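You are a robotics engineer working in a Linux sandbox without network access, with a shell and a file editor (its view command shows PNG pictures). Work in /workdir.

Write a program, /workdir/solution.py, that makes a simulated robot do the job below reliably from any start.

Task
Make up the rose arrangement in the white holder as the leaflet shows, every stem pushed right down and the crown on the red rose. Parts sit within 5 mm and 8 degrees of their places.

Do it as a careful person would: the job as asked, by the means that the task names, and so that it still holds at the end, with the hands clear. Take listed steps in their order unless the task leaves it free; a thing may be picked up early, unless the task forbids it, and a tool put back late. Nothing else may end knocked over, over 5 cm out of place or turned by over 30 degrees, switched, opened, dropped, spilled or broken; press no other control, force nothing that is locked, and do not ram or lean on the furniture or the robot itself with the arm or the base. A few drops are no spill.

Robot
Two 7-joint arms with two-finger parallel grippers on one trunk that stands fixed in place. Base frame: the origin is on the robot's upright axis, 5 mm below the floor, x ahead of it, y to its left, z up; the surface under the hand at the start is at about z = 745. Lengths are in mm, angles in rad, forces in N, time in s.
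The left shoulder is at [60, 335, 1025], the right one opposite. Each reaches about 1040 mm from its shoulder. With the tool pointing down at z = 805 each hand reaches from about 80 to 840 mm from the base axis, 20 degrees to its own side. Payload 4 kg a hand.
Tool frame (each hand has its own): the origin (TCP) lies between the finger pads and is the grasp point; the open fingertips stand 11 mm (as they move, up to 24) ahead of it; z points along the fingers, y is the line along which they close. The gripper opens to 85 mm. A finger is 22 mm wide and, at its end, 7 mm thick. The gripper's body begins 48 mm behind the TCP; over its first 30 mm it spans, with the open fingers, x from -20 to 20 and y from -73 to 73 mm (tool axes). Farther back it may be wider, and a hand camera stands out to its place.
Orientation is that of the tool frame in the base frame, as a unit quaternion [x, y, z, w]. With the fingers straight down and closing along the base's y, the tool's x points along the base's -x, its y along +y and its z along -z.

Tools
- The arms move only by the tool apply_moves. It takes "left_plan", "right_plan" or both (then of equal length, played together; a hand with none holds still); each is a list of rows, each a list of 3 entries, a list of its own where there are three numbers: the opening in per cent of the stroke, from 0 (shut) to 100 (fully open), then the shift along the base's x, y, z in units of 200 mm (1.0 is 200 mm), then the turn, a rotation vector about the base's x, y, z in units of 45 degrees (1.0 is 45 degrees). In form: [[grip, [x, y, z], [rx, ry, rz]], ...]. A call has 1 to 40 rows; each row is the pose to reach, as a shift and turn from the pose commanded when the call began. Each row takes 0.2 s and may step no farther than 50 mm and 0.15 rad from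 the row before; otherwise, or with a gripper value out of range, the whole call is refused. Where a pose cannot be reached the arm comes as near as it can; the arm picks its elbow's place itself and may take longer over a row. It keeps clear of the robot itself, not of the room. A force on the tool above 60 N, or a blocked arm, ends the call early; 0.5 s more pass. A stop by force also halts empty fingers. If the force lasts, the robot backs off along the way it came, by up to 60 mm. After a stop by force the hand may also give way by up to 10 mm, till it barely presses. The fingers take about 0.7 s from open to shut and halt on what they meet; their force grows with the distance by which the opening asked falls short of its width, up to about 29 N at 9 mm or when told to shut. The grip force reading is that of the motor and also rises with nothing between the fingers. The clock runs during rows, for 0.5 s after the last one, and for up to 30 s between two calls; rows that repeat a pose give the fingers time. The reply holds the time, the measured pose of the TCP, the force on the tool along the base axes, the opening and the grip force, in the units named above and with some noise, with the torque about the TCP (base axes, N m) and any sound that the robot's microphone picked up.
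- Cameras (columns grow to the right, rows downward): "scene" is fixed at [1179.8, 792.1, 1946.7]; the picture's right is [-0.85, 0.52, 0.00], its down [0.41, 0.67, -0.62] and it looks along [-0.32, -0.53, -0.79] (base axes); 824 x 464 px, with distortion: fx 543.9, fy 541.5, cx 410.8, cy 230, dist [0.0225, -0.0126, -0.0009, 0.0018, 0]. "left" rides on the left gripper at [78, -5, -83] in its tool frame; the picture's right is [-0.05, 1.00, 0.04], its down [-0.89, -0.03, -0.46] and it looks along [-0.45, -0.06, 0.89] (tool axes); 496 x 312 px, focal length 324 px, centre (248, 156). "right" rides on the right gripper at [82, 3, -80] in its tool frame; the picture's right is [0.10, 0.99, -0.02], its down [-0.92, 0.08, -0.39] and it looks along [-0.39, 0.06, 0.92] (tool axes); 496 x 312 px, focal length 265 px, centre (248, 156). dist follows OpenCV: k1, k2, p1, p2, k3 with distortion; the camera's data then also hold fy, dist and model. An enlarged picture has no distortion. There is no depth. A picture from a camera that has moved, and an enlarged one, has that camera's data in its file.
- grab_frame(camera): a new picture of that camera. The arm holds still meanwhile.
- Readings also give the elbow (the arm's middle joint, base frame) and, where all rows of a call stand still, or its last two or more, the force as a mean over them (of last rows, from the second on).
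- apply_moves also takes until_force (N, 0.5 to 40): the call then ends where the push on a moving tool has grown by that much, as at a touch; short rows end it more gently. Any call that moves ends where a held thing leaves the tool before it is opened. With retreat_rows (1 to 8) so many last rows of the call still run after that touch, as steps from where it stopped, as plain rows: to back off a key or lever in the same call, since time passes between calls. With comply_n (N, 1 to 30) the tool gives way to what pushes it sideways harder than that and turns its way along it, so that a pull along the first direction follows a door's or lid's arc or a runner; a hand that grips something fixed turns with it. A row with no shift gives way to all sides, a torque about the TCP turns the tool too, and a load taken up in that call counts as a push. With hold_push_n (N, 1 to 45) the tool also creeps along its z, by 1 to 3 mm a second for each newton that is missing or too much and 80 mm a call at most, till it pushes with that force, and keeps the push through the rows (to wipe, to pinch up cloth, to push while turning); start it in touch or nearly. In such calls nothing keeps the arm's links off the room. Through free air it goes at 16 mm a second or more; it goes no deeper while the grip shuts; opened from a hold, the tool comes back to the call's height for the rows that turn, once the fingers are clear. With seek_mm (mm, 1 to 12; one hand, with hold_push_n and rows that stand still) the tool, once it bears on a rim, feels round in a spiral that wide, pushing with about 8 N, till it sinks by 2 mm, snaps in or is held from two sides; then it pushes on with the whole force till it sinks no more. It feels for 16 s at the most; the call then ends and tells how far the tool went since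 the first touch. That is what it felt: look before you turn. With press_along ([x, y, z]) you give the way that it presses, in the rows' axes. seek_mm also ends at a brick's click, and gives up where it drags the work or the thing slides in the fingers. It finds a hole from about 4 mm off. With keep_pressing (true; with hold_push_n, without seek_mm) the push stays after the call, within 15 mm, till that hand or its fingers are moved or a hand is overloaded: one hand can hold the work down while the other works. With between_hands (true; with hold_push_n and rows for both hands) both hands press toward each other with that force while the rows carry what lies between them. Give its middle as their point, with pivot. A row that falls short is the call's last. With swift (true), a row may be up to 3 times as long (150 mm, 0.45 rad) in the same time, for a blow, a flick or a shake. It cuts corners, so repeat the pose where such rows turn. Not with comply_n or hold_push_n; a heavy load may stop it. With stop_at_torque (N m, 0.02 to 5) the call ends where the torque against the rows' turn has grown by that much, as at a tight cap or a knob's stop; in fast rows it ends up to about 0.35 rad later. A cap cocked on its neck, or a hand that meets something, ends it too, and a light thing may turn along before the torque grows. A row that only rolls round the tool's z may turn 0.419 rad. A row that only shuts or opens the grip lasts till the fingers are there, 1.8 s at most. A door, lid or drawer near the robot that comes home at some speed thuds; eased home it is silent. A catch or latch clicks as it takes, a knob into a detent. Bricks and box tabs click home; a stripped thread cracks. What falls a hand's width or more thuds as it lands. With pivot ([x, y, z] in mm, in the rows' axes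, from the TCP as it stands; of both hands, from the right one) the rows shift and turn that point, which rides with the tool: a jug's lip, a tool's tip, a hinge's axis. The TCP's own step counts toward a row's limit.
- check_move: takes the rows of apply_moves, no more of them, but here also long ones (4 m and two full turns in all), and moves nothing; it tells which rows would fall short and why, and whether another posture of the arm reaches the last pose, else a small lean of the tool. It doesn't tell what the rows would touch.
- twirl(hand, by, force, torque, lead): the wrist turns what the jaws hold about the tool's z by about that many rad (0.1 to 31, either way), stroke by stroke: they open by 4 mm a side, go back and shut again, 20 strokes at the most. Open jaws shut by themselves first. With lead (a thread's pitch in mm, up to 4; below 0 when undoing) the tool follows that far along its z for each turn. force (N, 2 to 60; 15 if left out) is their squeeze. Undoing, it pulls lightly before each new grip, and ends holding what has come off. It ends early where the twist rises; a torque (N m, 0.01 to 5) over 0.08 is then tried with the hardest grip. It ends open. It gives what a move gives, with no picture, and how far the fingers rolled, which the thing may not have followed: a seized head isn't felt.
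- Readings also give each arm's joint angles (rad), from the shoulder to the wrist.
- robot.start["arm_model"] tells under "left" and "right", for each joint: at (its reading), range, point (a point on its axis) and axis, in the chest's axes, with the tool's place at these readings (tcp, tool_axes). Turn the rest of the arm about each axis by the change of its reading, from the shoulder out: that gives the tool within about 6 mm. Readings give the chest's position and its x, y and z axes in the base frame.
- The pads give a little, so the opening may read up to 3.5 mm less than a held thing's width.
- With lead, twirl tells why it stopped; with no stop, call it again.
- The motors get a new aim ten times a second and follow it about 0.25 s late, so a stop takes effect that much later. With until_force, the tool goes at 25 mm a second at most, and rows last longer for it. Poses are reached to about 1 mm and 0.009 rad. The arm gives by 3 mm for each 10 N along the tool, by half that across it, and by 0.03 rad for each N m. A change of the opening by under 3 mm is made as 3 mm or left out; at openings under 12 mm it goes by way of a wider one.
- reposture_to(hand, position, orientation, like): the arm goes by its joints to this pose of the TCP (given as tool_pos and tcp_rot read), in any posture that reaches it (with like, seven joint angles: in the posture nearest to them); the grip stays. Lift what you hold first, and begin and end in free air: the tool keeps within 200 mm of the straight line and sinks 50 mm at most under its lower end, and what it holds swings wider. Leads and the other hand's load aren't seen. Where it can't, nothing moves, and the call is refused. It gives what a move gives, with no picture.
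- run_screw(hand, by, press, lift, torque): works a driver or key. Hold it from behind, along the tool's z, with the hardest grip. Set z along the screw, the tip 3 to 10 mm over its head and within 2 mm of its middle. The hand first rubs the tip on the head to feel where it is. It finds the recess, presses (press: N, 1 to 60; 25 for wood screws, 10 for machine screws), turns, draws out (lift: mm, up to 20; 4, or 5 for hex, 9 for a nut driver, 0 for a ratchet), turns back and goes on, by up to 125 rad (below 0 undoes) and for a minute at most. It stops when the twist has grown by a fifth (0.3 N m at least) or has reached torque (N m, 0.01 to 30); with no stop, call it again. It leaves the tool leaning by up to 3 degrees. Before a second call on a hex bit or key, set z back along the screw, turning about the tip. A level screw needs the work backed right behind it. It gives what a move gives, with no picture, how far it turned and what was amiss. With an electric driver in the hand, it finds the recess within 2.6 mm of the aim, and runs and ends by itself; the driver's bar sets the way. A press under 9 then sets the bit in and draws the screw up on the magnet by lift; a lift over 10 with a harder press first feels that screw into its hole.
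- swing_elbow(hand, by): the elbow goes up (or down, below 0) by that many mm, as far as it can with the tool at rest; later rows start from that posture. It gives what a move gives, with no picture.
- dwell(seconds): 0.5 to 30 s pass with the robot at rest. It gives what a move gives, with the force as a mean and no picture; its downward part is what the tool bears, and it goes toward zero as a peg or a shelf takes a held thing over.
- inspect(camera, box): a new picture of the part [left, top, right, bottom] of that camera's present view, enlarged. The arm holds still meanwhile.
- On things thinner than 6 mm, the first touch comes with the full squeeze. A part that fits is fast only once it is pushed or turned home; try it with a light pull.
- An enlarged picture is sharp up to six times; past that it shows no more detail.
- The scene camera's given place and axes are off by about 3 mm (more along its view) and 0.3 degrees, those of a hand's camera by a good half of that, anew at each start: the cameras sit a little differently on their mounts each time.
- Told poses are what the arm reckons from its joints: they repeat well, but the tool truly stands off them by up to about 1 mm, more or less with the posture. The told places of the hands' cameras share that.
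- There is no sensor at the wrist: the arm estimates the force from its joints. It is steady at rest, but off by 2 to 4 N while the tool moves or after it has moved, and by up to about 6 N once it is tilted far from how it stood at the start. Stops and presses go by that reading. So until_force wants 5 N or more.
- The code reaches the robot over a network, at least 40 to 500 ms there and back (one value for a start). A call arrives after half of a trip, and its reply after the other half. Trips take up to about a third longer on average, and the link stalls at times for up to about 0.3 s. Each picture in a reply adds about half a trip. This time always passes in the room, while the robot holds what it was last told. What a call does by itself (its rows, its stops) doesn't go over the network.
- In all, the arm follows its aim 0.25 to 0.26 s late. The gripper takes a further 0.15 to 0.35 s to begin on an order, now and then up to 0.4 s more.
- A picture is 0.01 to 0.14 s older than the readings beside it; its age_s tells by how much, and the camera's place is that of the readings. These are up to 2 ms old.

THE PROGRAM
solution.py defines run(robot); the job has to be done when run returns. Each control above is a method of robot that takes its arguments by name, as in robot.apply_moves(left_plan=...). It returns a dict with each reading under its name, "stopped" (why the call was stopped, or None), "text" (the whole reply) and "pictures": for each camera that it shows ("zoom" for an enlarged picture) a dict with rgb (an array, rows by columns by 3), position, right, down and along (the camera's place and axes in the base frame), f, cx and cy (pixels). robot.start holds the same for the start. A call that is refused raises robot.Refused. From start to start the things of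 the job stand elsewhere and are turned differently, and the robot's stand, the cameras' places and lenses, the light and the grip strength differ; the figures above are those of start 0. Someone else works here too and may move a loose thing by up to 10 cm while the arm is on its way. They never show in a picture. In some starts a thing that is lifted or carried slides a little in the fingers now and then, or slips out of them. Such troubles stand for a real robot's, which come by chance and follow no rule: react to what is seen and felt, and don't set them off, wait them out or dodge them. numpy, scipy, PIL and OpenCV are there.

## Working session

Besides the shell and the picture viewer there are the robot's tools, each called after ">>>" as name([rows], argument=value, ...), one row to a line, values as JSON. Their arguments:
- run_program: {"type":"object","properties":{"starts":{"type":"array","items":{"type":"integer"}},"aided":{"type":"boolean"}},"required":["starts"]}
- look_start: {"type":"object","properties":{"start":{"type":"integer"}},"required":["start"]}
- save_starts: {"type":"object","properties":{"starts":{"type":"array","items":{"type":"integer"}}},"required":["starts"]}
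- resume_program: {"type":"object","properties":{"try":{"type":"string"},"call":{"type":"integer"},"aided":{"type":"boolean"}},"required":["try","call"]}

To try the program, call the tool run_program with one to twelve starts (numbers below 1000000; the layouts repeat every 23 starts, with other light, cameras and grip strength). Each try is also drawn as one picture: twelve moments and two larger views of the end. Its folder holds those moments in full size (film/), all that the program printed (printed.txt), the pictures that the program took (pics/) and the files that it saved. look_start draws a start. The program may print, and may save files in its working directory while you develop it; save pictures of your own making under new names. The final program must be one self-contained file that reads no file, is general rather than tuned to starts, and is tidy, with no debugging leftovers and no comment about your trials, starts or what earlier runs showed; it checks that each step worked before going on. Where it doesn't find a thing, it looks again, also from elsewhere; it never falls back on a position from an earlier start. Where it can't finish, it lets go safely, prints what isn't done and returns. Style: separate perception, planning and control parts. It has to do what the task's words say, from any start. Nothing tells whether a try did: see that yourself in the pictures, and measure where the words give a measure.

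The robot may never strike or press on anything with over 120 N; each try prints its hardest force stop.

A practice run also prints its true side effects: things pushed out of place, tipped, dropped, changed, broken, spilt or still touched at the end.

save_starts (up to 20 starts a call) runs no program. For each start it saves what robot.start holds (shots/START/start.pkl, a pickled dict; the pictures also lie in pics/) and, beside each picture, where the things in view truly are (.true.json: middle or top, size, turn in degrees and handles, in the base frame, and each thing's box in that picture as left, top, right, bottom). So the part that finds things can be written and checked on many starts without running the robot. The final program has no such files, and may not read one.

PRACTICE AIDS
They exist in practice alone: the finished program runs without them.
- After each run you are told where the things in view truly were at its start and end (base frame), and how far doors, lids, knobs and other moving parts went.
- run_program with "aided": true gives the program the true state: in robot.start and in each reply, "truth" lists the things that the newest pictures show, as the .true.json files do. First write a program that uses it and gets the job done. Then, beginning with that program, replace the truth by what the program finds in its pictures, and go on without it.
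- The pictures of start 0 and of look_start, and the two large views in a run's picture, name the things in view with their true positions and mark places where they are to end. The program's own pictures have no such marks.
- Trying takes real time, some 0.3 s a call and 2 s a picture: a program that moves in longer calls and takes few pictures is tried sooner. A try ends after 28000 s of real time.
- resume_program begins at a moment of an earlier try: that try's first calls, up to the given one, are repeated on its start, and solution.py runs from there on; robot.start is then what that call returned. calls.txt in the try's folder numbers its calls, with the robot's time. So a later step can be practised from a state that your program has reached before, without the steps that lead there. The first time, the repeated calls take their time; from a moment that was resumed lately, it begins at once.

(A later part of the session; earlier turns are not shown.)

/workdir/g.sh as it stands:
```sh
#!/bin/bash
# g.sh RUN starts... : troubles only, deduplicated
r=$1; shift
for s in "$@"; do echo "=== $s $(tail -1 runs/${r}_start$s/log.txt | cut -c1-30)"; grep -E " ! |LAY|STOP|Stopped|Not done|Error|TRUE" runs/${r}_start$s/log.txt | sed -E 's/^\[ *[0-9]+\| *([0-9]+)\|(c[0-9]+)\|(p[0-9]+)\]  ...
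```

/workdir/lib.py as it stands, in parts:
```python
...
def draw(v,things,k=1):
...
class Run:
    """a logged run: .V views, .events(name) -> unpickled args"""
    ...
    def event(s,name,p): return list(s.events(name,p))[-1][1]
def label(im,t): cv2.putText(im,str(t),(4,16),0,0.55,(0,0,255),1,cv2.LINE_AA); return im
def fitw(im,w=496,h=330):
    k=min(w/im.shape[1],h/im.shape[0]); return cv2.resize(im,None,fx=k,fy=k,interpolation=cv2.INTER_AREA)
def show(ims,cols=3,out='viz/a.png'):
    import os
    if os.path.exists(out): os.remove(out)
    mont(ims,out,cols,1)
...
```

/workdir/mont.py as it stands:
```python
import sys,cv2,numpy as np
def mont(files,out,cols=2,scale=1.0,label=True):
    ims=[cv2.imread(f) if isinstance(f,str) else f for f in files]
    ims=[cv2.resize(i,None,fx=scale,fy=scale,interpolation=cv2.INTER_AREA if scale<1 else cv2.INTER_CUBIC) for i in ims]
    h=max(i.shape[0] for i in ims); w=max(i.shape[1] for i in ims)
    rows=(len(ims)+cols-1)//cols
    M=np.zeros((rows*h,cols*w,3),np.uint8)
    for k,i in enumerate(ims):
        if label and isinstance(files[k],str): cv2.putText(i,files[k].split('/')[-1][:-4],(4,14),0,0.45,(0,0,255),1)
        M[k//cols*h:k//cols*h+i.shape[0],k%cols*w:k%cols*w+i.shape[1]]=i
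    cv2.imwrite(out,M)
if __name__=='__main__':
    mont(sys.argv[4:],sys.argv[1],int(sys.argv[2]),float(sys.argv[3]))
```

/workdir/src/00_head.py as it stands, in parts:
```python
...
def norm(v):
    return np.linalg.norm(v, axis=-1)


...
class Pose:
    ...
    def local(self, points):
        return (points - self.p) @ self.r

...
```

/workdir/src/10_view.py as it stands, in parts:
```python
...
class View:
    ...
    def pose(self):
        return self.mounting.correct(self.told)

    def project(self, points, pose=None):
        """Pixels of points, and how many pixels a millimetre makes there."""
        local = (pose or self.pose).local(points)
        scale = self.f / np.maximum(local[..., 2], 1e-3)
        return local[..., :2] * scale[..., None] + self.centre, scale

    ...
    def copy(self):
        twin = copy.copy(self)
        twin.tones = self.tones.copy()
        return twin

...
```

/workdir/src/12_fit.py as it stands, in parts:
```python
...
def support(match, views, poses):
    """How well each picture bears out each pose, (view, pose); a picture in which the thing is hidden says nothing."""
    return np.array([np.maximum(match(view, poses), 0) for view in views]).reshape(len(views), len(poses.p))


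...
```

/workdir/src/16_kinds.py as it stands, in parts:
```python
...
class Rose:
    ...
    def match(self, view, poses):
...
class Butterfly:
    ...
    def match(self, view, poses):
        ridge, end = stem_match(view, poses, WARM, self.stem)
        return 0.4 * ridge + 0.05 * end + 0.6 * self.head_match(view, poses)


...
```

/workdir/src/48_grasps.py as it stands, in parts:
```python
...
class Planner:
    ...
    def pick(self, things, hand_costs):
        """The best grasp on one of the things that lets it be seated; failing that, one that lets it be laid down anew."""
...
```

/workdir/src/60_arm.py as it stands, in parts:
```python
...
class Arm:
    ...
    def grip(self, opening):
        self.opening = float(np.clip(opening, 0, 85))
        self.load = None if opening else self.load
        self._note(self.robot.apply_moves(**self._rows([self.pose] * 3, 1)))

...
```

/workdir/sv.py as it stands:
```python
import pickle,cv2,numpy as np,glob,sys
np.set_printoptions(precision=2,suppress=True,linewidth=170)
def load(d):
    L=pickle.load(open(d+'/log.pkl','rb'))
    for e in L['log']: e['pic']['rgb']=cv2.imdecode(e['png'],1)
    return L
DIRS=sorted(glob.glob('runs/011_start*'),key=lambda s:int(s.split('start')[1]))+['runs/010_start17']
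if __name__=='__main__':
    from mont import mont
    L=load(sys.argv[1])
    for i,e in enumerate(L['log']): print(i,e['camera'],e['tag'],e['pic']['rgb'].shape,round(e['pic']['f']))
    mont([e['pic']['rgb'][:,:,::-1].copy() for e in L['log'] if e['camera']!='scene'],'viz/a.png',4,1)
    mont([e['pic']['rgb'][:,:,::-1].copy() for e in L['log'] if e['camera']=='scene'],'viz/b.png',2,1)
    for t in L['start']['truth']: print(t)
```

View /workdir/viz/a.png

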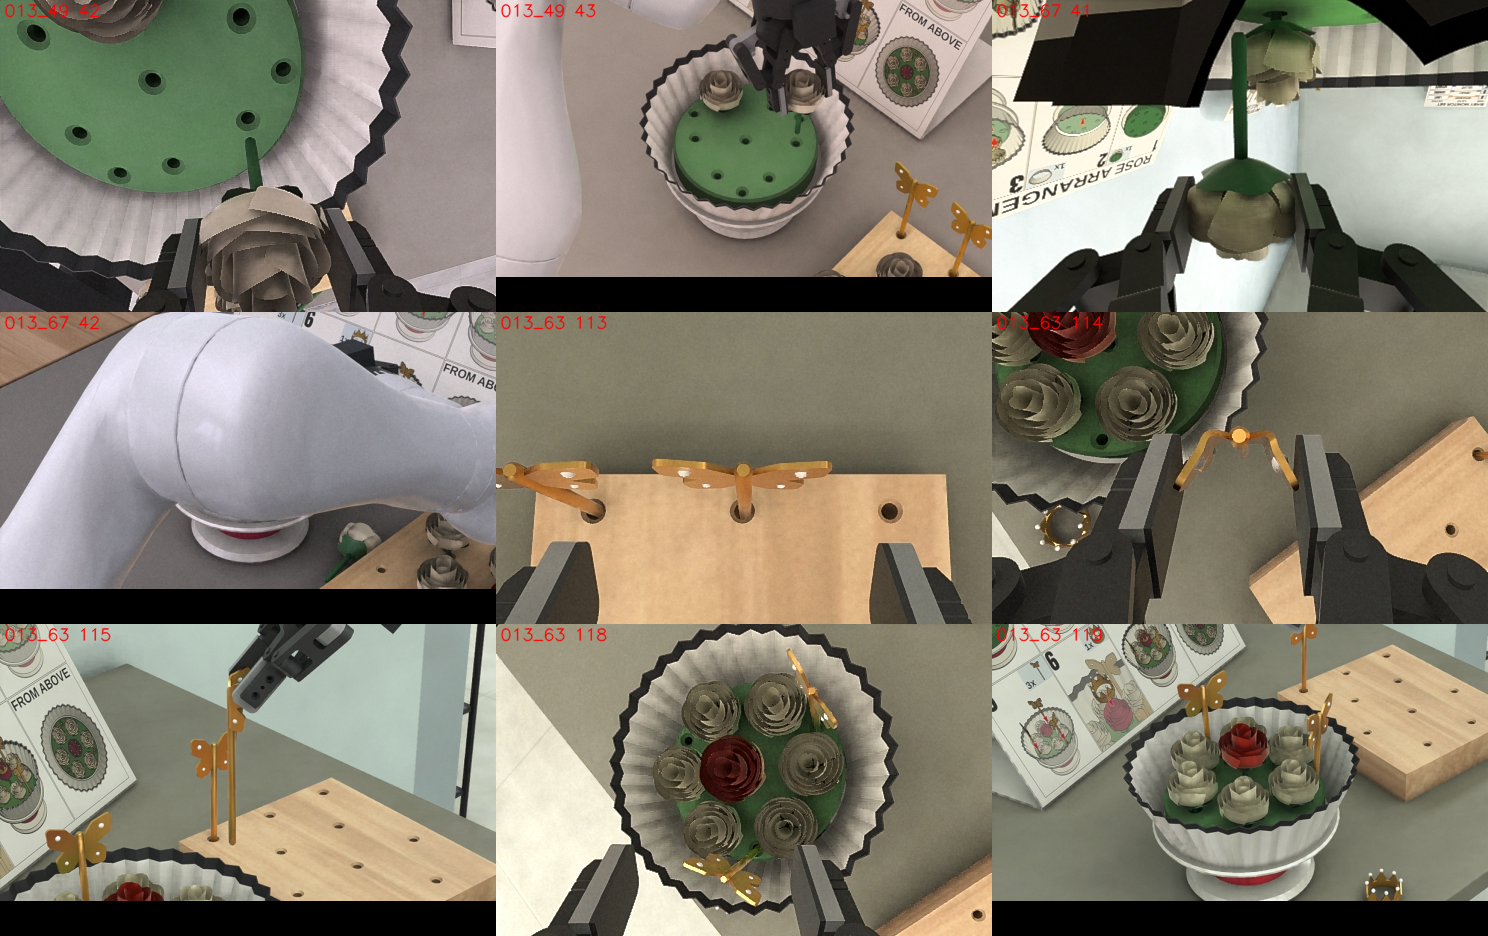

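```bash
cd /workdir; cat > t.py <<'EOF'
from lib import *
import glob
np.set_printoptions(precision=1,suppress=True,linewidth=200)
for d in sorted(glob.glob('runs/01[23]_*')):
    L=pickle.load(open(d+'/log.pkl','rb')); last={}
    for i,e in enumerate(L['log']):
        for t in e['truth'] or []:
            n=t['name']; c=np.array(t['centre'])
            if n in last and norm((c-last[n])[:2])>15 and abs(c[2]-last[n][2])<4 and c[2]<815: print(d[5:],i,n,last[n],c-last[n])
            last[n]=c
R=Run('013_49'); s,V=R.event('track_holder',44); f=s.seated['frill']
ims=[draw(v,[f],1) for v in V]
R=Run('013_63'); s,V=R.event('track_holder',120); f=s.seated['frill']
ims+=[draw(v,[f],1) for v in V]; print(support(s.frill.match,V,f.pose[None]).T*100)
show([fitw(i,750,460) for i in ims],2)
EOF
python3 t.py
```

```text
012_start18 0 cream stem rose [ 408. -107.  766.] [-83. -74.   0.]
012_start18 0 cream stem rose [ 517. -188.  795.] [-51. -55.   0.]
012_start18 0 cream stem rose [ 466. -243.  795.] [ 76. -19.   0.]
012_start18 1 cream stem rose [ 403. -384.  766.] [  5. 277.   0.]
012_start18 1 cream stem rose [ 408. -107.  766.] [-83. -74.   0.]
012_start18 1 cream stem rose [ 517. -188.  795.] [-51. -55.   0.]
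012_start18 1 cream stem rose [ 466. -243.  795.] [ 76. -19.   0.]
012_start18 2 cream stem rose [ 403. -384.  766.] [  5. 277.   0.]
012_start18 2 cream stem rose [ 408. -107.  766.] [-83. -74.   0.]
012_start18 2 cream stem rose [ 517. -188.  795.] [-51. -55.   0.]
012_start18 2 cream stem rose [ 466. -243.  795.] [ 76. -19.   0.]
012_start18 3 cream stem rose [ 403. -384.  766.] [  5. 277.   0.]
012_start18 3 cream stem rose [ 408. -107.  766.] [-83. -74.   0.]
012_start18 3 cream stem rose [ 517. -188.  795.] [-51. -55.   0.]
012_start18 3 cream stem rose [ 466. -243.  795.] [ 76. -19.   0.]
012_start18 4 cream stem rose [ 403. -384.  766.] [  5. 277.   0.]
012_start18 4 cream stem rose [ 408. -107.  766.] [-83. -74.   0.]
012_start18 4 cream stem rose [ 517. -188.  795.] [-51. -55.   0.]
012_start18 4 cream stem rose [ 466. -243.  795.] [ 76. -19.   0.]
012_start18 5 cream stem rose [ 403. -384.  766.] [  5. 277.   0.]
012_start18 5 cream stem rose [ 408. -107.  766.] [-83. -74.   0.]
012_start18 5 cream stem rose [ 517. -188.  795.] [-51. -55.   0.]
012_start18 5 cream stem rose [ 466. -243.  795.] [ 76. -19.   0.]
012_start18 6 cream stem rose [ 403. -384.  766.] [  5. 277.   0.]
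012_start18 6 cream stem rose [ 408. -107.  766.] [-83. -74.   0.]
012_start18 6 cream stem rose [ 517. -188.  795.] [-51. -55.   0.]
012_start18 6 cream stem rose [ 466. -243.  795.] [ 76. -19.   0.]
012_start18 7 cream stem rose [ 403. -384.  766.] [  5. 277.   0.]
012_start18 7 cream stem rose [ 408. -107.  766.] [-83. -74.   0.]
012_start18 7 cream stem rose [ 517. -188.  795.] [-51. -55.   0.]
012_start18 7 cream stem rose [ 466. -243.  795.] [ 76. -19.   0.]
012_start18 8 cream stem rose [ 403. -384.  766.] [  5. 277.   0.]
012_start18 8 cream stem rose [ 408. -107.  766.] [-83. -74.   0.]
012_start18 8 cream stem rose [ 517. -188.  795.] [-51. -55.   0.]
012_start18 8 cream stem rose [ 466. -243.  795.] [ 76. -19.   0.]
012_start18 9 cream stem rose [ 403. -384.  766.] [  5. 277.   0.]
012_start18 9 cream stem rose [ 408. -107.  766.] [-83. -74.   0.]
012_start18 9 cream stem rose [ 517. -188.  795.] [-51. -55.   0.]
012_start18 9 cream stem rose [ 466. -243.  795.] [ 76. -19.   0.]
012_start18 10 cream stem rose [ 403. -384.  766.] [  5. 277.   0.]
012_start18 10 cream stem rose [ 408. -107.  766.] [-83. -74.   0.]
012_start18 10 cream stem rose [ 517. -188.  795.] [-51. -55.   0.]
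012_start18 10 cream stem rose [ 466. -243.  795.] [ 76. -19.   0.]
012_start18 11 cream stem rose [ 403. -384.  766.] [  5. 277.   0.]
012_start18 11 cream stem rose [ 408. -107.  766.] [-83. -74.   0.]
012_start18 11 cream stem rose [ 517. -188.  795.] [-51. -55.   0.]
012_start18 11 cream stem rose [ 466. -243.  795.] [ 76. -19.   0.]
012_start18 12 cream stem rose [ 403. -384.  766.] [  5. 277.   0.]
012_start18 12 cream stem rose [ 408. -107.  766.] [-83. -74.   0.]
012_start18 12 cream stem rose [ 517. -188.  795.] [-51. -55.   0.]
012_start18 12 cream stem rose [ 466. -243.  795.] [ 76. -19.   0.]
012_start18 13 cream stem rose [ 403. -384.  766.] [  5. 277.   0.]
012_start18 13 cream stem rose [ 408. -107.  766.] [-83. -74.   0.]
012_start18 13 cream stem rose [ 517. -188.  795.] [-51. -55.   0.]
012_start18 13 cream stem rose [ 466. -243.  795.] [ 76. -19.   0.]
012_start18 14 cream stem rose [ 403. -384.  766.] [  5. 277.   0.]
012_start18 14 cream stem rose [ 408. -107.  766.] [-83. -74.   0.]
012_start18 14 cream stem rose [ 517. -188.  795.] [-51. -55.   0.]
012_start18 14 cream stem rose [ 466. -243.  795.] [ 76. -19.   0.]
012_start18 15 cream stem rose [ 403. -384.  766.] [  5. 277.   0.]
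012_start18 15 cream stem rose [ 408. -107.  766.] [-83. -74.   0.]
012_start18 15 cream stem rose [ 517. -188.  795.] [-51. -55.   0.]
012_start18 15 cream stem rose [ 466. -243.  795.] [ 76. -19.   0.]
012_start18 16 cream stem rose [ 403. -384.  766.] [  5. 277.   0.]
012_start18 16 cream stem rose [ 408. -107.  766.] [-83. -74.   0.]
012_start18 16 cream stem rose [ 517. -188.  795.] [-51. -55.   0.]
012_start18 16 cream stem rose [ 466. -243.  795.] [ 76. -19.   0.]
012_start18 17 cream stem rose [ 403. -384.  766.] [  5. 277.   0.]
012_start18 17 cream stem rose [ 408. -107.  766.] [-83. -74.   0.]
012_start18 17 cream stem rose [ 517. -188.  795.] [-51. -55.   0.]
012_start18 17 cream stem rose [ 466. -243.  795.] [ 76. -19.   0.]
012_start18 18 cream stem rose [ 403. -384.  766.] [  5. 277.   0.]
012_start18 18 cream stem rose [ 408. -107.  766.] [-83. -74.   0.]
012_start18 18 cream stem rose [ 517. -188.  795.] [-51. -55.   0.]
012_start18 18 cream stem rose [ 466. -243.  795.] [ 76. -19.   0.]
012_start18 19 cream stem rose [ 403. -384.  766.] [  5. 277.   0.]
012_start18 19 cream stem rose [ 408. -107.  766.] [-83. -74.   0.]
012_start18 19 cream stem rose [ 517. -188.  795.] [-51. -55.   0.]
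012_start18 19 cream stem rose [ 466. -243.  795.] [ 76. -19.   0.]
012_start18 20 cream stem rose [ 403. -384.  766.] [  5. 277.   0.]
012_start18 20 cream stem rose [ 408. -107.  766.] [-83. -74.   0.]
012_start18 20 cream stem rose [ 517. -188.  795.] [-51. -55.   0.]
012_start18 20 cream stem rose [ 466. -243.  795.] [ 76. -19.   0.]
012_start18 21 cream stem rose [ 403. -384.  766.] [  5. 277.   0.]
012_start18 21 cream stem rose [ 408. -107.  766.] [-83. -74.   0.]
012_start18 21 cream stem rose [ 517. -188.  795.] [-51. -55.   0.]
012_start18 21 cream stem rose [ 466. -243.  795.] [ 76. -19.   0.]
012_start18 22 cream stem rose [ 403. -384.  766.] [  5. 277.   0.]
012_start18 22 cream stem rose [ 408. -107.  766.] [-83. -74.   0.]
012_start18 22 cream stem rose [ 517. -188.  795.] [-51. -55.   0.]
012_start18 22 cream stem rose [ 466. -243.  795.] [ 76. -19.   0.]
012_start18 23 cream stem rose [ 403. -384.  766.] [  5. 277.   0.]
012_start18 23 cream stem rose [ 408. -107.  766.] [-83. -74.   0.]
012_start18 23 cream stem rose [ 517. -188.  795.] [-51. -55.   0.]
012_start18 23 cream stem rose [ 466. -243.  795.] [ 76. -19.   0.]
012_start18 24 cream stem rose [ 403. -384.  766.] [  5. 277.   0.]
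012_start18 24 cream stem rose [ 408. -107.  766.] [-83. -74.   0.]
012_start18 24 cream stem rose [ 517. -188.  795.] [-51. -55.   0.]
012_start18 24 cream stem rose [ 466. -243.  795.] [ 76. -19.   0.]
012_start18 25 cream stem rose [ 403. -384.  766.] [  5. 277.   0.]
012_start18 25 cream stem rose [ 408. -107.  766.] [-83. -74.   0.]
012_start18 25 cream stem rose [ 517. -188.  795.] [-51. -55.   0.]
012_start18 25 cream stem rose [ 466. -243.  795.] [ 76. -19.   0.]
012_start18 26 cream stem rose [ 403. -384.  766.] [  5. 277.   0.]
012_start18 26 cream stem rose [ 408. -107.  766.] [-83. -74.   0.]
012_start18 26 cream stem rose [ 517. -188.  795.] [-51. -55.   0.]
012_start18 26 cream stem rose [ 466. -243.  795.] [ 76. -19.   0.]
012_start18 27 cream stem rose [ 403. -384.  766.] [  5. 277.   0.]
012_start18 27 cream stem rose [ 408. -107.  766.] [-83. -74.   0.]
012_start18 27 cream stem rose [ 517. -188.  795.] [-51. -55.   0.]
012_start18 27 cream stem rose [ 466. -243.  795.] [ 76. -19.   0.]
012_start18 28 cream stem rose [ 403. -384.  766.] [  5. 277.   0.]
012_start18 28 cream stem rose [ 408. -107.  766.] [-83. -74.   0.]
012_start18 28 cream stem rose [ 517. -188.  795.] [-51. -55.   0.]
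012_start18 28 cream stem rose [ 466. -243.  795.] [ 76. -19.   0.]
012_start18 29 cream stem rose [ 403. -384.  766.] [  5. 277.   0.]
012_start18 29 cream stem rose [ 408. -107.  766.] [-83. -74.   0.]
012_start18 29 cream stem rose [ 517. -188.  795.] [-51. -55.   0.]
012_start18 29 cream stem rose [ 466. -243.  795.] [ 76. -19.   0.]
012_start18 30 cream stem rose [ 403. -384.  766.] [  5. 277.   0.]
012_start18 30 cream stem rose [ 408. -107.  766.] [-83. -74.   0.]
012_start18 30 cream stem rose [ 517. -188.  795.] [-51. -55.   0.]
012_start18 30 cream stem rose [ 466. -243.  795.] [ 76. -19.   0.]
012_start18 31 cream stem rose [ 403. -384.  766.] [  5. 277.   0.]
012_start18 31 cream stem rose [ 408. -107.  766.] [-83. -74.   0.]
012_start18 31 cream stem rose [ 517. -188.  795.] [-51. -55.   0.]
012_start18 31 cream stem rose [ 466. -243.  795.] [ 76. -19.   0.]
012_start18 32 cream stem rose [ 403. -384.  766.] [  5. 277.   0.]
012_start18 32 cream stem rose [ 408. -107.  766.] [-83. -74.   0.]
012_start18 32 cream stem rose [ 517. -188.  795.] [-51. -55.   0.]
012_start18 32 cream stem rose [ 466. -243.  795.] [ 76. -19.   0.]
012_start18 33 cream stem rose [ 377. -373.  765.] [ 31. 266.   1.]
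012_start18 33 cream stem rose [ 408. -107.  766.] [-83. -74.   0.]
012_start18 33 cream stem rose [ 517. -188.  795.] [-51. -55.   0.]
012_start18 33 cream stem rose [ 466. -243.  795.] [ 76. -19.   0.]
012_start18 34 cream stem rose [ 377. -373.  765.] [ 31. 266.   1.]
012_start18 34 cream stem rose [ 408. -107.  766.] [-83. -74.   0.]
012_start18 34 cream stem rose [ 517. -188.  795.] [-51. -55.   0.]
012_start18 34 cream stem rose [ 466. -243.  795.] [ 76. -19.   0.]
012_start18 35 cream stem rose [ 377. -373.  765.] [ 31. 266.   1.]
012_start18 35 cream stem rose [ 408. -107.  766.] [-83. -74.   0.]
012_start18 35 cream stem rose [ 517. -188.  795.] [-51. -55.   0.]
012_start18 35 cream stem rose [ 466. -243.  795.] [ 76. -19.   0.]
012_start18 36 cream stem rose [ 377. -373.  765.] [ 31. 266.   1.]
012_start18 36 cream stem rose [ 408. -107.  766.] [-83. -74.   0.]
012_start18 36 cream stem rose [ 517. -188.  795.] [-51. -55.   0.]
012_start18 36 cream stem rose [ 466. -243.  795.] [ 76. -19.   0.]
012_start18 37 cream stem rose [ 377. -373.  765.] [ 31. 266.   1.]
012_start18 37 cream stem rose [ 408. -107.  766.] [-83. -74.   0.]
012_start18 37 cream stem rose [ 517. -188.  795.] [-51. -55.   0.]
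012_start18 37 cream stem rose [ 466. -243.  795.] [ 76. -19.   0.]
012_start18 38 cream stem rose [ 377. -373.  765.] [ 31. 266.   1.]
012_start18 38 cream stem rose [ 408. -107.  766.] [-83. -74.   0.]
012_start18 38 cream stem rose [ 517. -188.  795.] [-51. -55.   0.]
012_start18 38 cream stem rose [ 466. -243.  795.] [ 76. -19.   0.]
012_start18 39 cream stem rose [ 377. -373.  765.] [ 31. 266.   1.]
012_start18 39 cream stem rose [ 408. -107.  766.] [-83. -74.   0.]
012_start18 39 cream stem rose [ 517. -188.  795.] [-51. -55.   0.]
012_start18 39 cream stem rose [ 466. -243.  795.] [ 76. -19.   0.]
012_start18 40 cream stem rose [ 377. -373.  765.] [ 31. 266.   1.]
012_start18 40 cream stem rose [ 408. -107.  766.] [-83. -74.   0.]
012_start18 40 cream stem rose [ 517. -188.  795.] [-51. -55.   0.]
012_start18 40 cream stem rose [ 466. -243.  795.] [ 76. -19.   0.]
012_start18 41 cream stem rose [ 377. -373.  765.] [ 31. 266.   1.]
012_start18 41 cream stem rose [ 408. -107.  766.] [-83. -74.   0.]
012_start18 41 cream stem rose [ 517. -188.  795.] [-51. -55.   0.]
012_start18 41 cream stem rose [ 466. -243.  795.] [ 76. -19.   0.]
012_start18 42 cream stem rose [ 377. -373.  765.] [ 31. 266.   1.]
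012_start18 42 cream stem rose [ 408. -107.  766.] [-83. -74.   0.]
012_start18 42 cream stem rose [ 517. -188.  795.] [-51. -55.   0.]
012_start18 42 cream stem rose [ 466. -243.  795.] [ 76. -19.   0.]
012_start18 43 cream stem rose [ 377. -373.  765.] [ 31. 266.   1.]
012_start18 43 cream stem rose [ 408. -107.  766.] [-83. -74.   0.]
012_start18 43 cream stem rose [ 517. -188.  795.] [-51. -55.   0.]
012_start18 43 cream stem rose [ 466. -243.  795.] [ 76. -19.   0.]
012_start18 44 cream stem rose [ 377. -373.  765.] [ 31. 266.   1.]
012_start18 44 cream stem rose [ 408. -107.  766.] [-83. -74.   0.]
012_start18 44 cream stem rose [ 517. -188.  795.] [-51. -55.   0.]
012_start18 44 cream stem rose [ 466. -243.  795.] [ 76. -19.   0.]
012_start18 45 cream stem rose [ 408. -107.  766.] [-83. -74.   0.]
012_start18 45 cream stem rose [ 517. -188.  795.] [-51. -55.   0.]
012_start18 45 cream stem rose [ 466. -243.  795.] [ 76. -19.   0.]
012_start18 46 cream stem rose [ 408. -107.  766.] [-83. -74.   0.]
012_start18 46 cream stem rose [ 517. -188.  795.] [-51. -55.   0.]
012_start18 46 cream stem rose [ 466. -243.  795.] [ 76. -19.   0.]
012_start18 47 cream stem rose [ 408. -107.  766.] [-83. -74.   0.]
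012_start18 47 cream stem rose [ 517. -188.  795.] [-51. -55.   0.]
012_start18 47 cream stem rose [ 466. -243.  795.] [ 76. -19.   0.]
012_start18 48 cream stem rose [ 408. -107.  766.] [-83. -74.   0.]
012_start18 48 cream stem rose [ 517. -188.  795.] [-51. -55.   0.]
012_start18 48 cream stem rose [ 466. -243.  795.] [ 76. -19.   0.]
012_start18 49 cream stem rose [ 408. -107.  766.] [-83. -74.   0.]
012_start18 49 cream stem rose [ 517. -188.  795.] [-51. -55.   0.]
012_start18 49 cream stem rose [ 466. -243.  795.] [ 76. -19.   0.]
012_start18 50 cream stem rose [ 408. -107.  766.] [-83. -74.   0.]
012_start18 50 cream stem rose [ 517. -188.  795.] [-51. -55.   0.]
012_start18 50 cream stem rose [ 466. -243.  795.] [ 76. -19.   0.]
012_start18 51 cream stem rose [ 517. -188.  795.] [-51. -55.   0.]
012_start18 51 cream stem rose [ 466. -243.  795.] [ 76. -19.   0.]
012_start18 52 cream stem rose [ 517. -188.  795.] [-51. -55.   0.]
012_start18 52 cream stem rose [ 466. -243.  795.] [ 76. -19.   0.]
012_start18 53 cream stem rose [ 517. -188.  795.] [-51. -55.   0.]
012_start18 53 cream stem rose [ 466. -243.  795.] [ 76. -19.   0.]
012_start18 54 cream stem rose [ 517. -188.  795.] [-51. -55.   0.]
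012_start18 54 cream stem rose [ 466. -243.  795.] [ 76. -19.   0.]
012_start18 55 cream stem rose [ 517. -188.  795.] [-51. -55.   0.]
012_start18 55 cream stem rose [ 466. -243.  795.] [ 76. -19.   0.]
012_start18 56 cream stem rose [ 517. -188.  795.] [-51. -55.   0.]
012_start18 56 cream stem rose [ 466. -243.  795.] [ 76. -19.   0.]
012_start18 57 cream stem rose [ 517. -188.  795.] [-51. -55.   0.]
012_start18 57 cream stem rose [ 466. -243.  795.] [ 76. -19.   0.]
012_start18 58 cream stem rose [ 517. -188.  795.] [-51. -55.   0.]
012_start18 58 cream stem rose [ 466. -243.  795.] [ 76. -19.   0.]
012_start18 59 cream stem rose [ 517. -188.  795.] [-51. -55.   0.]
012_start18 60 cream stem rose [ 517. -188.  795.] [-51. -55.   0.]
012_start18 61 cream stem rose [ 517. -188.  795.] [-51. -55.   0.]
012_start18 62 cream stem rose [ 517. -188.  795.] [-51. -55.   0.]
012_start18 63 cream stem rose [ 517. -188.  795.] [-51. -55.   0.]
012_start18 64 cream stem rose [ 517. -188.  795.] [-51. -55.   0.]
012_start18 65 cream stem rose [ 517. -188.  795.] [-51. -55.   0.]
012_start18 66 cream stem rose [ 517. -188.  795.] [-51. -55.   0.]
012_start2 0 cream stem rose [464. 158. 767.] [-135. -120.    0.]
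< truncated lines 223-4605 >
...t63 84 butterfly pick [721. -91. 808.] [-47. -55.   0.]
013_start63 84 butterfly pick [ 674. -146.  808.] [-46. -54.   0.]
013_start63 85 butterfly pick [ 628. -200.  808.] [ 93. 109.   0.]
013_start63 85 butterfly pick [721. -91. 808.] [-47. -55.   0.]
013_start63 85 butterfly pick [ 674. -146.  808.] [-46. -54.   0.]
013_start63 86 butterfly pick [ 628. -200.  808.] [ 93. 109.   0.]
013_start63 86 butterfly pick [721. -91. 808.] [-47. -55.   0.]
013_start63 86 butterfly pick [ 674. -146.  808.] [-46. -54.   0.]
013_start63 87 butterfly pick [ 628. -200.  808.] [ 93. 109.   0.]
013_start63 87 butterfly pick [721. -91. 808.] [-47. -55.   0.]
013_start63 87 butterfly pick [ 674. -146.  808.] [-46. -54.   0.]
013_start63 88 butterfly pick [ 628. -200.  808.] [ 93. 109.   0.]
013_start63 88 butterfly pick [721. -91. 808.] [-47. -55.   0.]
013_start63 88 butterfly pick [ 674. -146.  808.] [-46. -54.   0.]
013_start63 89 butterfly pick [ 628. -200.  808.] [ 93. 109.   0.]
013_start63 89 butterfly pick [721. -91. 808.] [-47. -55.   0.]
013_start63 89 butterfly pick [ 674. -146.  808.] [-46. -54.   0.]
013_start63 90 butterfly pick [ 628. -200.  808.] [ 93. 109.   0.]
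013_start63 90 butterfly pick [721. -91. 808.] [-47. -55.   0.]
013_start63 90 butterfly pick [ 674. -146.  808.] [-46. -54.   0.]
013_start63 91 butterfly pick [ 628. -200.  808.] [ 93. 109.   0.]
013_start63 91 butterfly pick [721. -91. 808.] [-47. -55.   0.]
013_start63 91 butterfly pick [ 674. -146.  808.] [-46. -54.   0.]
013_start63 92 butterfly pick [ 628. -200.  808.] [ 93. 109.   0.]
013_start63 92 butterfly pick [721. -91. 808.] [-47. -55.   0.]
013_start63 92 butterfly pick [ 674. -146.  808.] [-46. -54.   0.]
013_start63 93 butterfly pick [ 628. -200.  808.] [ 93. 109.   0.]
013_start63 93 butterfly pick [721. -91. 808.] [-47. -55.   0.]
013_start63 93 butterfly pick [ 674. -146.  808.] [-46. -54.   0.]
013_start63 94 butterfly pick [ 628. -200.  808.] [ 93. 109.   0.]
013_start63 94 butterfly pick [721. -91. 808.] [-47. -55.   0.]
013_start63 94 butterfly pick [ 674. -146.  808.] [-46. -54.   0.]
013_start63 95 butterfly pick [ 628. -200.  808.] [ 93. 109.   0.]
013_start63 95 butterfly pick [721. -91. 808.] [-47. -55.   0.]
013_start63 95 butterfly pick [ 674. -146.  808.] [-46. -54.   0.]
013_start63 96 butterfly pick [ 628. -200.  808.] [ 93. 109.   0.]
013_start63 96 butterfly pick [721. -91. 808.] [-47. -55.   0.]
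013_start63 96 butterfly pick [ 674. -146.  808.] [-46. -54.   0.]
013_start63 97 butterfly pick [ 628. -200.  808.] [ 93. 109.   0.]
013_start63 97 butterfly pick [721. -91. 808.] [-47. -55.   0.]
013_start63 97 butterfly pick [ 674. -146.  808.] [-46. -54.   0.]
013_start63 98 butterfly pick [ 628. -200.  808.] [ 93. 109.   0.]
013_start63 98 butterfly pick [721. -91. 808.] [-47. -55.   0.]
013_start63 98 butterfly pick [ 674. -146.  808.] [-46. -54.   0.]
013_start63 99 butterfly pick [ 628. -200.  808.] [ 93. 109.   0.]
013_start63 99 butterfly pick [721. -91. 808.] [-47. -55.   0.]
013_start63 99 butterfly pick [ 674. -146.  808.] [-46. -54.   0.]
013_start63 100 butterfly pick [ 628. -200.  808.] [ 93. 109.   0.]
013_start63 100 butterfly pick [721. -91. 808.] [-47. -55.   0.]
013_start63 100 butterfly pick [ 674. -146.  808.] [-46. -54.   0.]
013_start63 101 butterfly pick [ 628. -200.  808.] [ 93. 109.   0.]
013_start63 101 butterfly pick [721. -91. 808.] [-47. -55.   0.]
013_start63 101 butterfly pick [ 674. -146.  808.] [-46. -54.   0.]
013_start63 102 butterfly pick [ 628. -200.  808.] [ 93. 109.   0.]
013_start63 102 butterfly pick [721. -91. 808.] [-47. -55.   0.]
013_start63 102 butterfly pick [ 674. -146.  808.] [-46. -54.   0.]
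013_start63 103 butterfly pick [ 628. -200.  808.] [ 93. 109.   0.]
013_start63 103 butterfly pick [721. -91. 808.] [-47. -55.   0.]
013_start63 103 butterfly pick [ 674. -146.  808.] [-46. -54.   0.]
013_start63 104 butterfly pick [ 628. -200.  808.] [ 93. 109.   0.]
013_start63 104 butterfly pick [721. -91. 808.] [-47. -55.   0.]
013_start63 104 butterfly pick [ 674. -146.  808.] [-46. -54.   0.]
013_start63 105 butterfly pick [ 628. -200.  808.] [ 93. 109.   0.]
013_start63 105 butterfly pick [721. -91. 808.] [-47. -55.   0.]
013_start63 105 butterfly pick [ 674. -146.  808.] [-46. -54.   0.]
013_start63 106 butterfly pick [ 628. -200.  808.] [ 93. 109.   0.]
013_start63 106 butterfly pick [721. -91. 808.] [-47. -55.   0.]
013_start63 106 butterfly pick [ 674. -146.  808.] [-46. -54.   0.]
013_start63 107 butterfly pick [ 628. -200.  808.] [ 93. 109.   0.]
013_start63 107 butterfly pick [721. -91. 808.] [-47. -55.   0.]
013_start63 108 butterfly pick [721. -91. 808.] [-47. -55.   0.]
013_start63 109 butterfly pick [721. -91. 808.] [-47. -55.   0.]
013_start63 110 butterfly pick [721. -91. 808.] [-47. -55.   0.]
013_start63 111 butterfly pick [721. -91. 808.] [-47. -55.   0.]
013_start63 112 butterfly pick [721. -91. 808.] [-47. -55.   0.]
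013_start63 113 butterfly pick [721. -91. 808.] [-47. -55.   0.]
013_start67 0 cream stem rose [ 527. -214.  793.] [ 64. -40.   0.]
013_start67 0 cream stem rose [ 591. -254.  793.] [-66. -36.   0.]
013_start67 1 cream stem rose [ 527. -214.  793.] [ 64. -40.   0.]
013_start67 1 cream stem rose [ 591. -254.  793.] [-66. -36.   0.]
013_start67 2 cream stem rose [ 527. -214.  793.] [ 64. -40.   0.]
013_start67 2 cream stem rose [ 591. -254.  793.] [-66. -36.   0.]
013_start67 3 cream stem rose [ 527. -214.  793.] [ 64. -40.   0.]
013_start67 3 cream stem rose [ 591. -254.  793.] [-66. -36.   0.]
013_start67 4 cream stem rose [ 527. -214.  793.] [ 64. -40.   0.]
013_start67 4 cream stem rose [ 591. -254.  793.] [-66. -36.   0.]
013_start67 5 cream stem rose [ 527. -214.  793.] [ 64. -40.   0.]
013_start67 5 cream stem rose [ 591. -254.  793.] [-66. -36.   0.]
013_start67 6 cream stem rose [ 527. -214.  793.] [ 64. -40.   0.]
013_start67 6 cream stem rose [ 591. -254.  793.] [-66. -36.   0.]
013_start67 7 cream stem rose [ 527. -214.  793.] [ 64. -40.   0.]
013_start67 7 cream stem rose [ 591. -254.  793.] [-66. -36.   0.]
013_start67 8 cream stem rose [ 527. -214.  793.] [ 64. -40.   0.]
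013_start67 8 cream stem rose [ 591. -254.  793.] [-66. -36.   0.]
013_start67 9 cream stem rose [ 527. -214.  793.] [ 64. -40.   0.]
013_start67 9 cream stem rose [ 591. -254.  793.] [-66. -36.   0.]
013_start67 10 cream stem rose [ 527. -214.  793.] [ 64. -40.   0.]
013_start67 10 cream stem rose [ 591. -254.  793.] [-66. -36.   0.]
013_start67 11 cream stem rose [ 527. -214.  793.] [ 64. -40.   0.]
013_start67 11 cream stem rose [ 591. -254.  793.] [-66. -36.   0.]
013_start67 12 cream stem rose [ 527. -214.  793.] [ 64. -40.   0.]
013_start67 12 cream stem rose [ 591. -254.  793.] [-66. -36.   0.]
013_start67 13 cream stem rose [ 527. -214.  793.] [ 64. -40.   0.]
013_start67 13 cream stem rose [ 591. -254.  793.] [-66. -36.   0.]
013_start67 14 cream stem rose [ 527. -214.  793.] [ 64. -40.   0.]
013_start67 14 cream stem rose [ 591. -254.  793.] [-66. -36.   0.]
013_start67 15 cream stem rose [ 527. -214.  793.] [ 64. -40.   0.]
013_start67 15 cream stem rose [ 591. -254.  793.] [-66. -36.   0.]
013_start67 16 cream stem rose [ 527. -214.  793.] [ 64. -40.   0.]
013_start67 16 cream stem rose [ 591. -254.  793.] [-66. -36.   0.]
013_start67 17 cream stem rose [ 527. -214.  793.] [ 64. -40.   0.]
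013_start67 17 cream stem rose [ 591. -254.  793.] [-66. -36.   0.]
013_start67 18 cream stem rose [ 527. -214.  793.] [ 64. -40.   0.]
013_start67 18 cream stem rose [ 591. -254.  793.] [-66. -36.   0.]
013_start67 19 cream stem rose [ 527. -214.  793.] [ 64. -40.   0.]
013_start67 19 cream stem rose [ 591. -254.  793.] [-66. -36.   0.]
013_start67 20 cream stem rose [ 527. -214.  793.] [ 64. -40.   0.]
013_start67 20 cream stem rose [ 591. -254.  793.] [-66. -36.   0.]
013_start67 21 cream stem rose [ 527. -214.  793.] [ 64. -40.   0.]
013_start67 21 cream stem rose [ 591. -254.  793.] [-66. -36.   0.]
013_start67 22 cream stem rose [ 527. -214.  793.] [ 64. -40.   0.]
013_start67 22 cream stem rose [ 591. -254.  793.] [-66. -36.   0.]
013_start67 23 cream stem rose [ 527. -214.  793.] [ 64. -40.   0.]
013_start67 23 cream stem rose [ 591. -254.  793.] [-66. -36.   0.]
013_start67 24 cream stem rose [ 527. -214.  793.] [ 64. -40.   0.]
013_start67 24 cream stem rose [ 591. -254.  793.] [-66. -36.   0.]
013_start67 25 cream stem rose [ 527. -214.  793.] [ 64. -40.   0.]
013_start67 25 cream stem rose [ 591. -254.  793.] [-66. -36.   0.]
013_start67 26 cream stem rose [ 527. -214.  793.] [ 64. -40.   0.]
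013_start67 26 cream stem rose [ 591. -254.  793.] [-66. -36.   0.]
013_start67 27 cream stem rose [ 527. -214.  793.] [ 64. -40.   0.]
013_start67 27 cream stem rose [ 591. -254.  793.] [-66. -36.   0.]
013_start67 28 cream stem rose [ 527. -214.  793.] [ 64. -40.   0.]
013_start67 28 cream stem rose [ 591. -254.  793.] [-66. -36.   0.]
013_start67 29 cream stem rose [ 527. -214.  793.] [ 64. -40.   0.]
013_start67 29 cream stem rose [ 591. -254.  793.] [-66. -36.   0.]
013_start67 30 cream stem rose [ 527. -214.  793.] [ 64. -40.   0.]
013_start67 30 cream stem rose [ 591. -254.  793.] [-66. -36.   0.]
013_start67 31 cream stem rose [ 527. -214.  793.] [ 64. -40.   0.]
013_start67 31 cream stem rose [ 591. -254.  793.] [-66. -36.   0.]
013_start67 32 cream stem rose [ 527. -214.  793.] [ 64. -40.   0.]
013_start67 32 cream stem rose [ 591. -254.  793.] [-66. -36.   0.]
013_start67 33 cream stem rose [ 527. -214.  793.] [ 64. -40.   0.]
013_start67 33 cream stem rose [ 591. -254.  793.] [-66. -36.   0.]
013_start67 34 cream stem rose [ 527. -214.  793.] [ 64. -40.   0.]
013_start67 34 cream stem rose [ 591. -254.  793.] [-66. -36.   0.]
013_start67 35 cream stem rose [ 527. -214.  793.] [ 64. -40.   0.]
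013_start67 35 cream stem rose [ 591. -254.  793.] [-66. -36.   0.]
013_start67 36 cream stem rose [ 527. -214.  793.] [ 64. -40.   0.]
013_start67 36 cream stem rose [ 591. -254.  793.] [-66. -36.   0.]
013_start67 37 cream stem rose [ 527. -214.  793.] [ 64. -40.   0.]
013_start67 37 cream stem rose [ 591. -254.  793.] [-66. -36.   0.]
013_start67 38 cream stem rose [ 527. -214.  793.] [ 64. -40.   0.]
013_start67 38 cream stem rose [ 591. -254.  793.] [-66. -36.   0.]
013_start67 39 cream stem rose [ 527. -214.  793.] [ 64. -40.   0.]
013_start67 39 cream stem rose [ 591. -254.  793.] [-66. -36.   0.]
013_start67 40 cream stem rose [ 527. -214.  793.] [ 64. -40.   0.]
013_start67 40 cream stem rose [ 591. -254.  793.] [-66. -36.   0.]
013_start67 41 cream stem rose [ 527. -214.  793.] [ 64. -40.   0.]
013_start67 41 cream stem rose [ 591. -254.  793.] [-66. -36.   0.]
013_start67 42 cream stem rose [ 527. -214.  793.] [ 64. -40.   0.]
013_start67 42 cream stem rose [ 591. -254.  793.] [-66. -36.   0.]
013_start67 43 cream stem rose [568. -57. 763.] [  67. -105.    0.]
013_start67 43 cream stem rose [ 527. -214.  793.] [ 64. -40.   0.]
013_start67 43 cream stem rose [ 591. -254.  793.] [-66. -36.   0.]
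013_start67 44 cream stem rose [568. -57. 763.] [  67. -105.    0.]
013_start67 44 cream stem rose [ 527. -214.  793.] [ 64. -40.   0.]
013_start67 44 cream stem rose [ 591. -254.  793.] [-66. -36.   0.]
013_start67 45 cream stem rose [568. -57. 763.] [  67. -105.    0.]
013_start67 45 cream stem rose [ 527. -214.  793.] [ 64. -40.   0.]
013_start67 45 cream stem rose [ 591. -254.  793.] [-66. -36.   0.]
013_start67 46 cream stem rose [568. -57. 763.] [  67. -105.    0.]
013_start67 46 cream stem rose [ 527. -214.  793.] [ 64. -40.   0.]
013_start67 46 cream stem rose [ 591. -254.  793.] [-66. -36.   0.]
013_start67 47 cream stem rose [568. -57. 763.] [  67. -105.    0.]
013_start67 47 cream stem rose [ 527. -214.  793.] [ 64. -40.   0.]
013_start67 47 cream stem rose [ 591. -254.  793.] [-66. -36.   0.]
013_start67 48 cream stem rose [568. -57. 763.] [  67. -105.    0.]
013_start67 48 cream stem rose [ 527. -214.  793.] [ 64. -40.   0.]
013_start67 48 cream stem rose [ 591. -254.  793.] [-66. -36.   0.]
013_start67 49 cream stem rose [568. -57. 763.] [  67. -105.    0.]
013_start67 49 cream stem rose [ 527. -214.  793.] [ 64. -40.   0.]
013_start67 49 cream stem rose [ 591. -254.  793.] [-66. -36.   0.]
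013_start67 50 cream stem rose [568. -57. 763.] [  67. -105.    0.]
013_start67 50 cream stem rose [ 527. -214.  793.] [ 64. -40.   0.]
013_start67 50 cream stem rose [ 591. -254.  793.] [-66. -36.   0.]
013_start67 51 cream stem rose [568. -57. 763.] [  67. -105.    0.]
013_start67 51 cream stem rose [ 527. -214.  793.] [ 64. -40.   0.]
013_start67 51 cream stem rose [ 591. -254.  793.] [-66. -36.   0.]
013_start67 52 cream stem rose [568. -57. 763.] [  67. -105.    0.]
013_start67 52 cream stem rose [ 527. -214.  793.] [ 64. -40.   0.]
013_start67 52 cream stem rose [ 591. -254.  793.] [-66. -36.   0.]
013_start67 53 cream stem rose [568. -57. 763.] [  67. -105.    0.]
013_start67 53 cream stem rose [ 527. -214.  793.] [ 64. -40.   0.]
013_start67 53 cream stem rose [ 591. -254.  793.] [-66. -36.   0.]
013_start67 54 cream stem rose [568. -57. 763.] [  67. -105.    0.]
013_start67 54 cream stem rose [ 527. -214.  793.] [ 64. -40.   0.]
013_start67 54 cream stem rose [ 591. -254.  793.] [-66. -36.   0.]
013_start67 55 cream stem rose [568. -57. 763.] [  67. -105.    0.]
013_start67 55 cream stem rose [ 527. -214.  793.] [ 64. -40.   0.]
013_start67 55 cream stem rose [ 591. -254.  793.] [-66. -36.   0.]
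013_start67 56 cream stem rose [ 527. -214.  793.] [ 64. -40.   0.]
013_start67 56 cream stem rose [ 591. -254.  793.] [-66. -36.   0.]
013_start67 57 cream stem rose [ 527. -214.  793.] [ 64. -40.   0.]
013_start67 57 cream stem rose [ 591. -254.  793.] [-66. -36.   0.]
013_start67 58 cream stem rose [ 527. -214.  793.] [ 64. -40.   0.]
013_start67 58 cream stem rose [ 591. -254.  793.] [-66. -36.   0.]
013_start67 59 cream stem rose [ 527. -214.  793.] [ 64. -40.   0.]
013_start67 59 cream stem rose [ 591. -254.  793.] [-66. -36.   0.]
013_start67 60 cream stem rose [ 527. -214.  793.] [ 64. -40.   0.]
013_start67 60 cream stem rose [ 591. -254.  793.] [-66. -36.   0.]
013_start67 61 cream stem rose [ 527. -214.  793.] [ 64. -40.   0.]
013_start67 61 cream stem rose [ 591. -254.  793.] [-66. -36.   0.]
013_start67 62 cream stem rose [ 527. -214.  793.] [ 64. -40.   0.]
013_start67 62 cream stem rose [ 591. -254.  793.] [-66. -36.   0.]
013_start67 63 cream stem rose [ 591. -254.  793.] [-65. -36.   0.]
013_start67 64 cream stem rose [ 591. -254.  793.] [-65. -36.   0.]
013_start67 65 cream stem rose [ 591. -254.  793.] [-65. -36.   0.]
013_start67 66 cream stem rose [ 591. -254.  793.] [-65. -36.   0.]
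013_start67 67 cream stem rose [ 591. -254.  793.] [-65. -36.   0.]
013_start67 68 cream stem rose [ 591. -254.  793.] [-65. -36.   0.]
013_start67 69 cream stem rose [ 591. -254.  793.] [-65. -36.   0.]
[[81.8 59.2]]
```

View /workdir/viz/a.png

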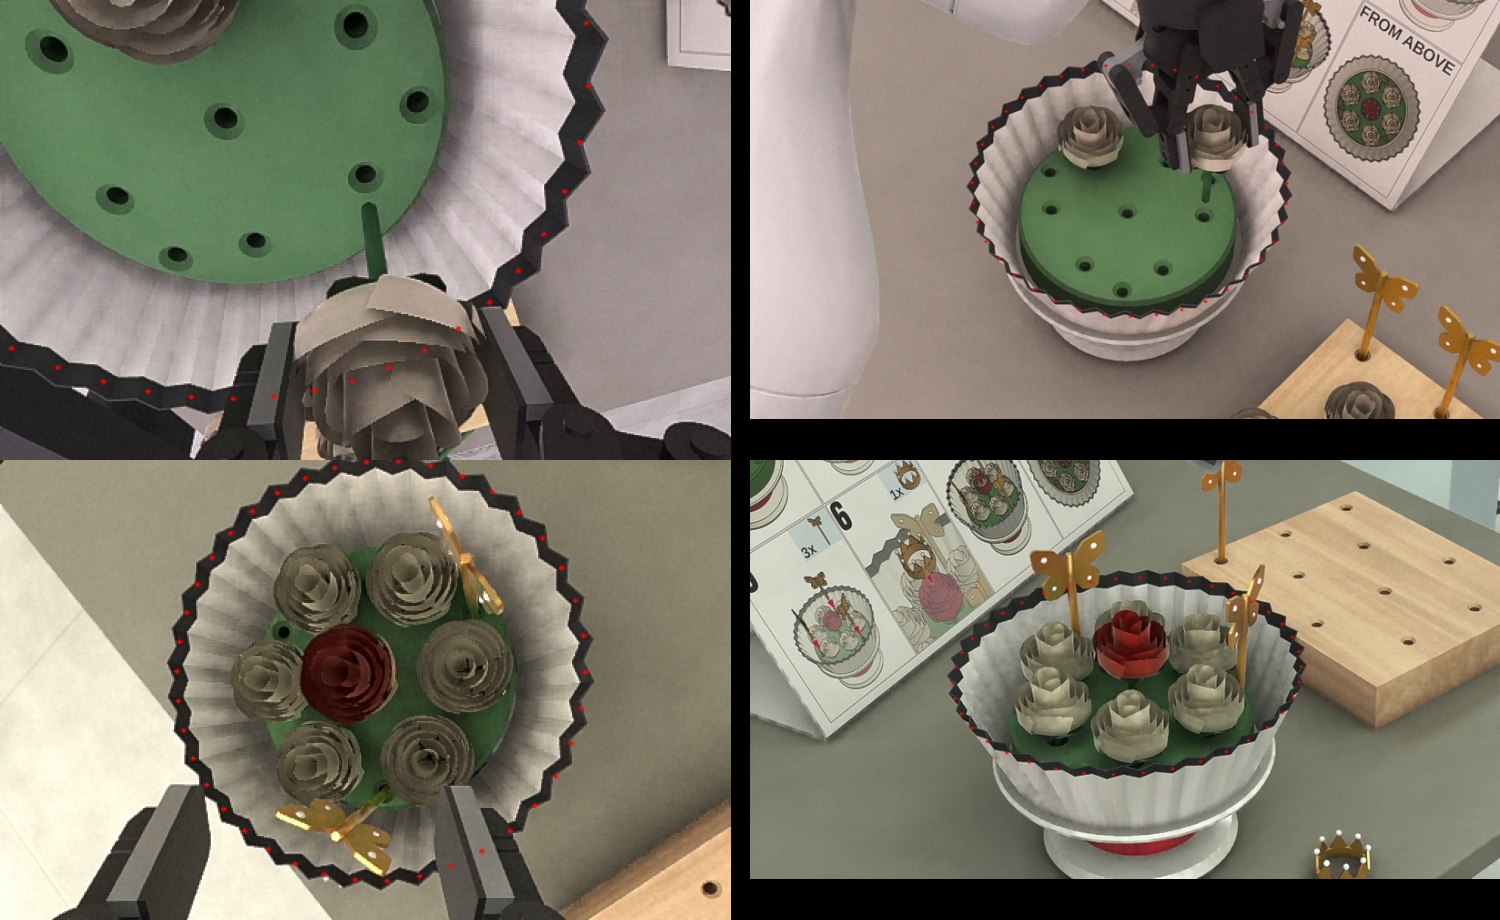

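```bash
cd /workdir; cat > t_moved.py <<'EOF'
from lib import *
import glob
np.set_printoptions(precision=0,suppress=True,linewidth=200)
for d in sorted(glob.glob('runs/%s_*'%sys.argv[1])):
    L=pickle.load(open(d+'/log.pkl','rb')); known=[(t['name'],np.array(t['centre'])) for t in L['start']['truth']]; out=[]
    for i,e in enumerate(L['log']):
        for t in e['truth'] or []:
            n=t['name']; c=np.array(t['centre']); K=[k for m,k in known if m==n]
            if not K or min(norm(c-k) for k in K)>15:
                known.append((n,c))
                if K and t['foot_top_z'][0]<760 and i>18: k=min(K,key=lambda k:norm(c-k)); out.append('p%d %s %s'%(i,n[:9],c-k))
    print(d[5:],'; '.join(out[:5]))
EOF
python3 t_moved.py '01[23]' | cut -c1-220 | head -20
```

```text
012_start18 p32 cream ste [-26.  11.  -1.]
012_start2 
012_start20 p67 cream ste [72. 76. -1.]
012_start5 
013_start46 
013_start47 
013_start49 
013_start50 
013_start53 p89 cream ste [-126.  -42.  -83.]
013_start54 p101 butterfly [-292.   59.  -74.]
013_start55 
013_start58 p60 cream ste [  43.   62. -209.]
013_start60 p66 cream ste [ 14. 172. -82.]
013_start62 
013_start63 p20 pleated f [ 30. -71.   0.]; p79 cream ste [ 44. -17.   6.]
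013_start67 p43 cream ste [-47.  21.   0.]
```

```bash
cd /workdir && cat > t.py <<'EOF'
from lib import *
np.set_printoptions(precision=1,suppress=True,linewidth=200)
ims=[]
for r,p in (('013_46',76),('013_67',92),('013_54',136)):
    R=Run(r); P,things,hc=R.event('pick',p); s=P.scene; t=things[0]
    print(r,t.kind.name,'mid',t.middle,'rel',t.middle-s.foot,'tip',t.pose.p-s.foot,'z',t.pose.z, 'block',s.block.pose.local(t.middle),s.block.kind.half)
    V=sorted(t.views,key=lambda v:-t.kind.match(v,t.pose[None])[0])[:3]
    for v in V:
        im=draw(v,[t],3); c=(v.project(t.middle)[0]*3).astype(int); im=cv2.copyMakeBorder(im,300,300,300,300,0)[c[1]+300-165:c[1]+300+165,c[0]+300-248:c[0]+300+248]; ims.append(label(im.copy(),r+' %d'%v.index))
    if 'rose' in t.kind.name:
        del s.seated['frill']; k=P.pick(things,hc); print('  without frill',k and (k.hand,k.cost,k.direct,k.grip.opening,k.tool.z))
show(ims,3)
EOF
python3 t.py | head -20
```

```text
013_46 cream rose mid [671.1 -41.6 773.1] rel [-29.8 -97.9  27.5] tip [-65.9 -64.   71.1] z [ 0.5 -0.5 -0.7] block [-177.9  -14.2   27.5] [ 94.7 113.6  19. ]
  without frill None
013_67 cream rose mid [ 647.8 -182.1  762.9] rel [ -91.2 -100.1   22.7] tip [-132.4  -44.7   23.6] z [ 0.6 -0.8 -0. ] block [-122.3    6.4   22.7] [ 99.  118.8  19.8]
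  without frill None
013_54 butterfly mid [356.7 246.1 745. ] rel [-201.4 -187.8    3.4] tip [-305.8 -125.2    4.2] z [ 0.9 -0.5 -0. ] block [-145.5 -138.5    3.4] [ 99.5 119.5  19.9]
```

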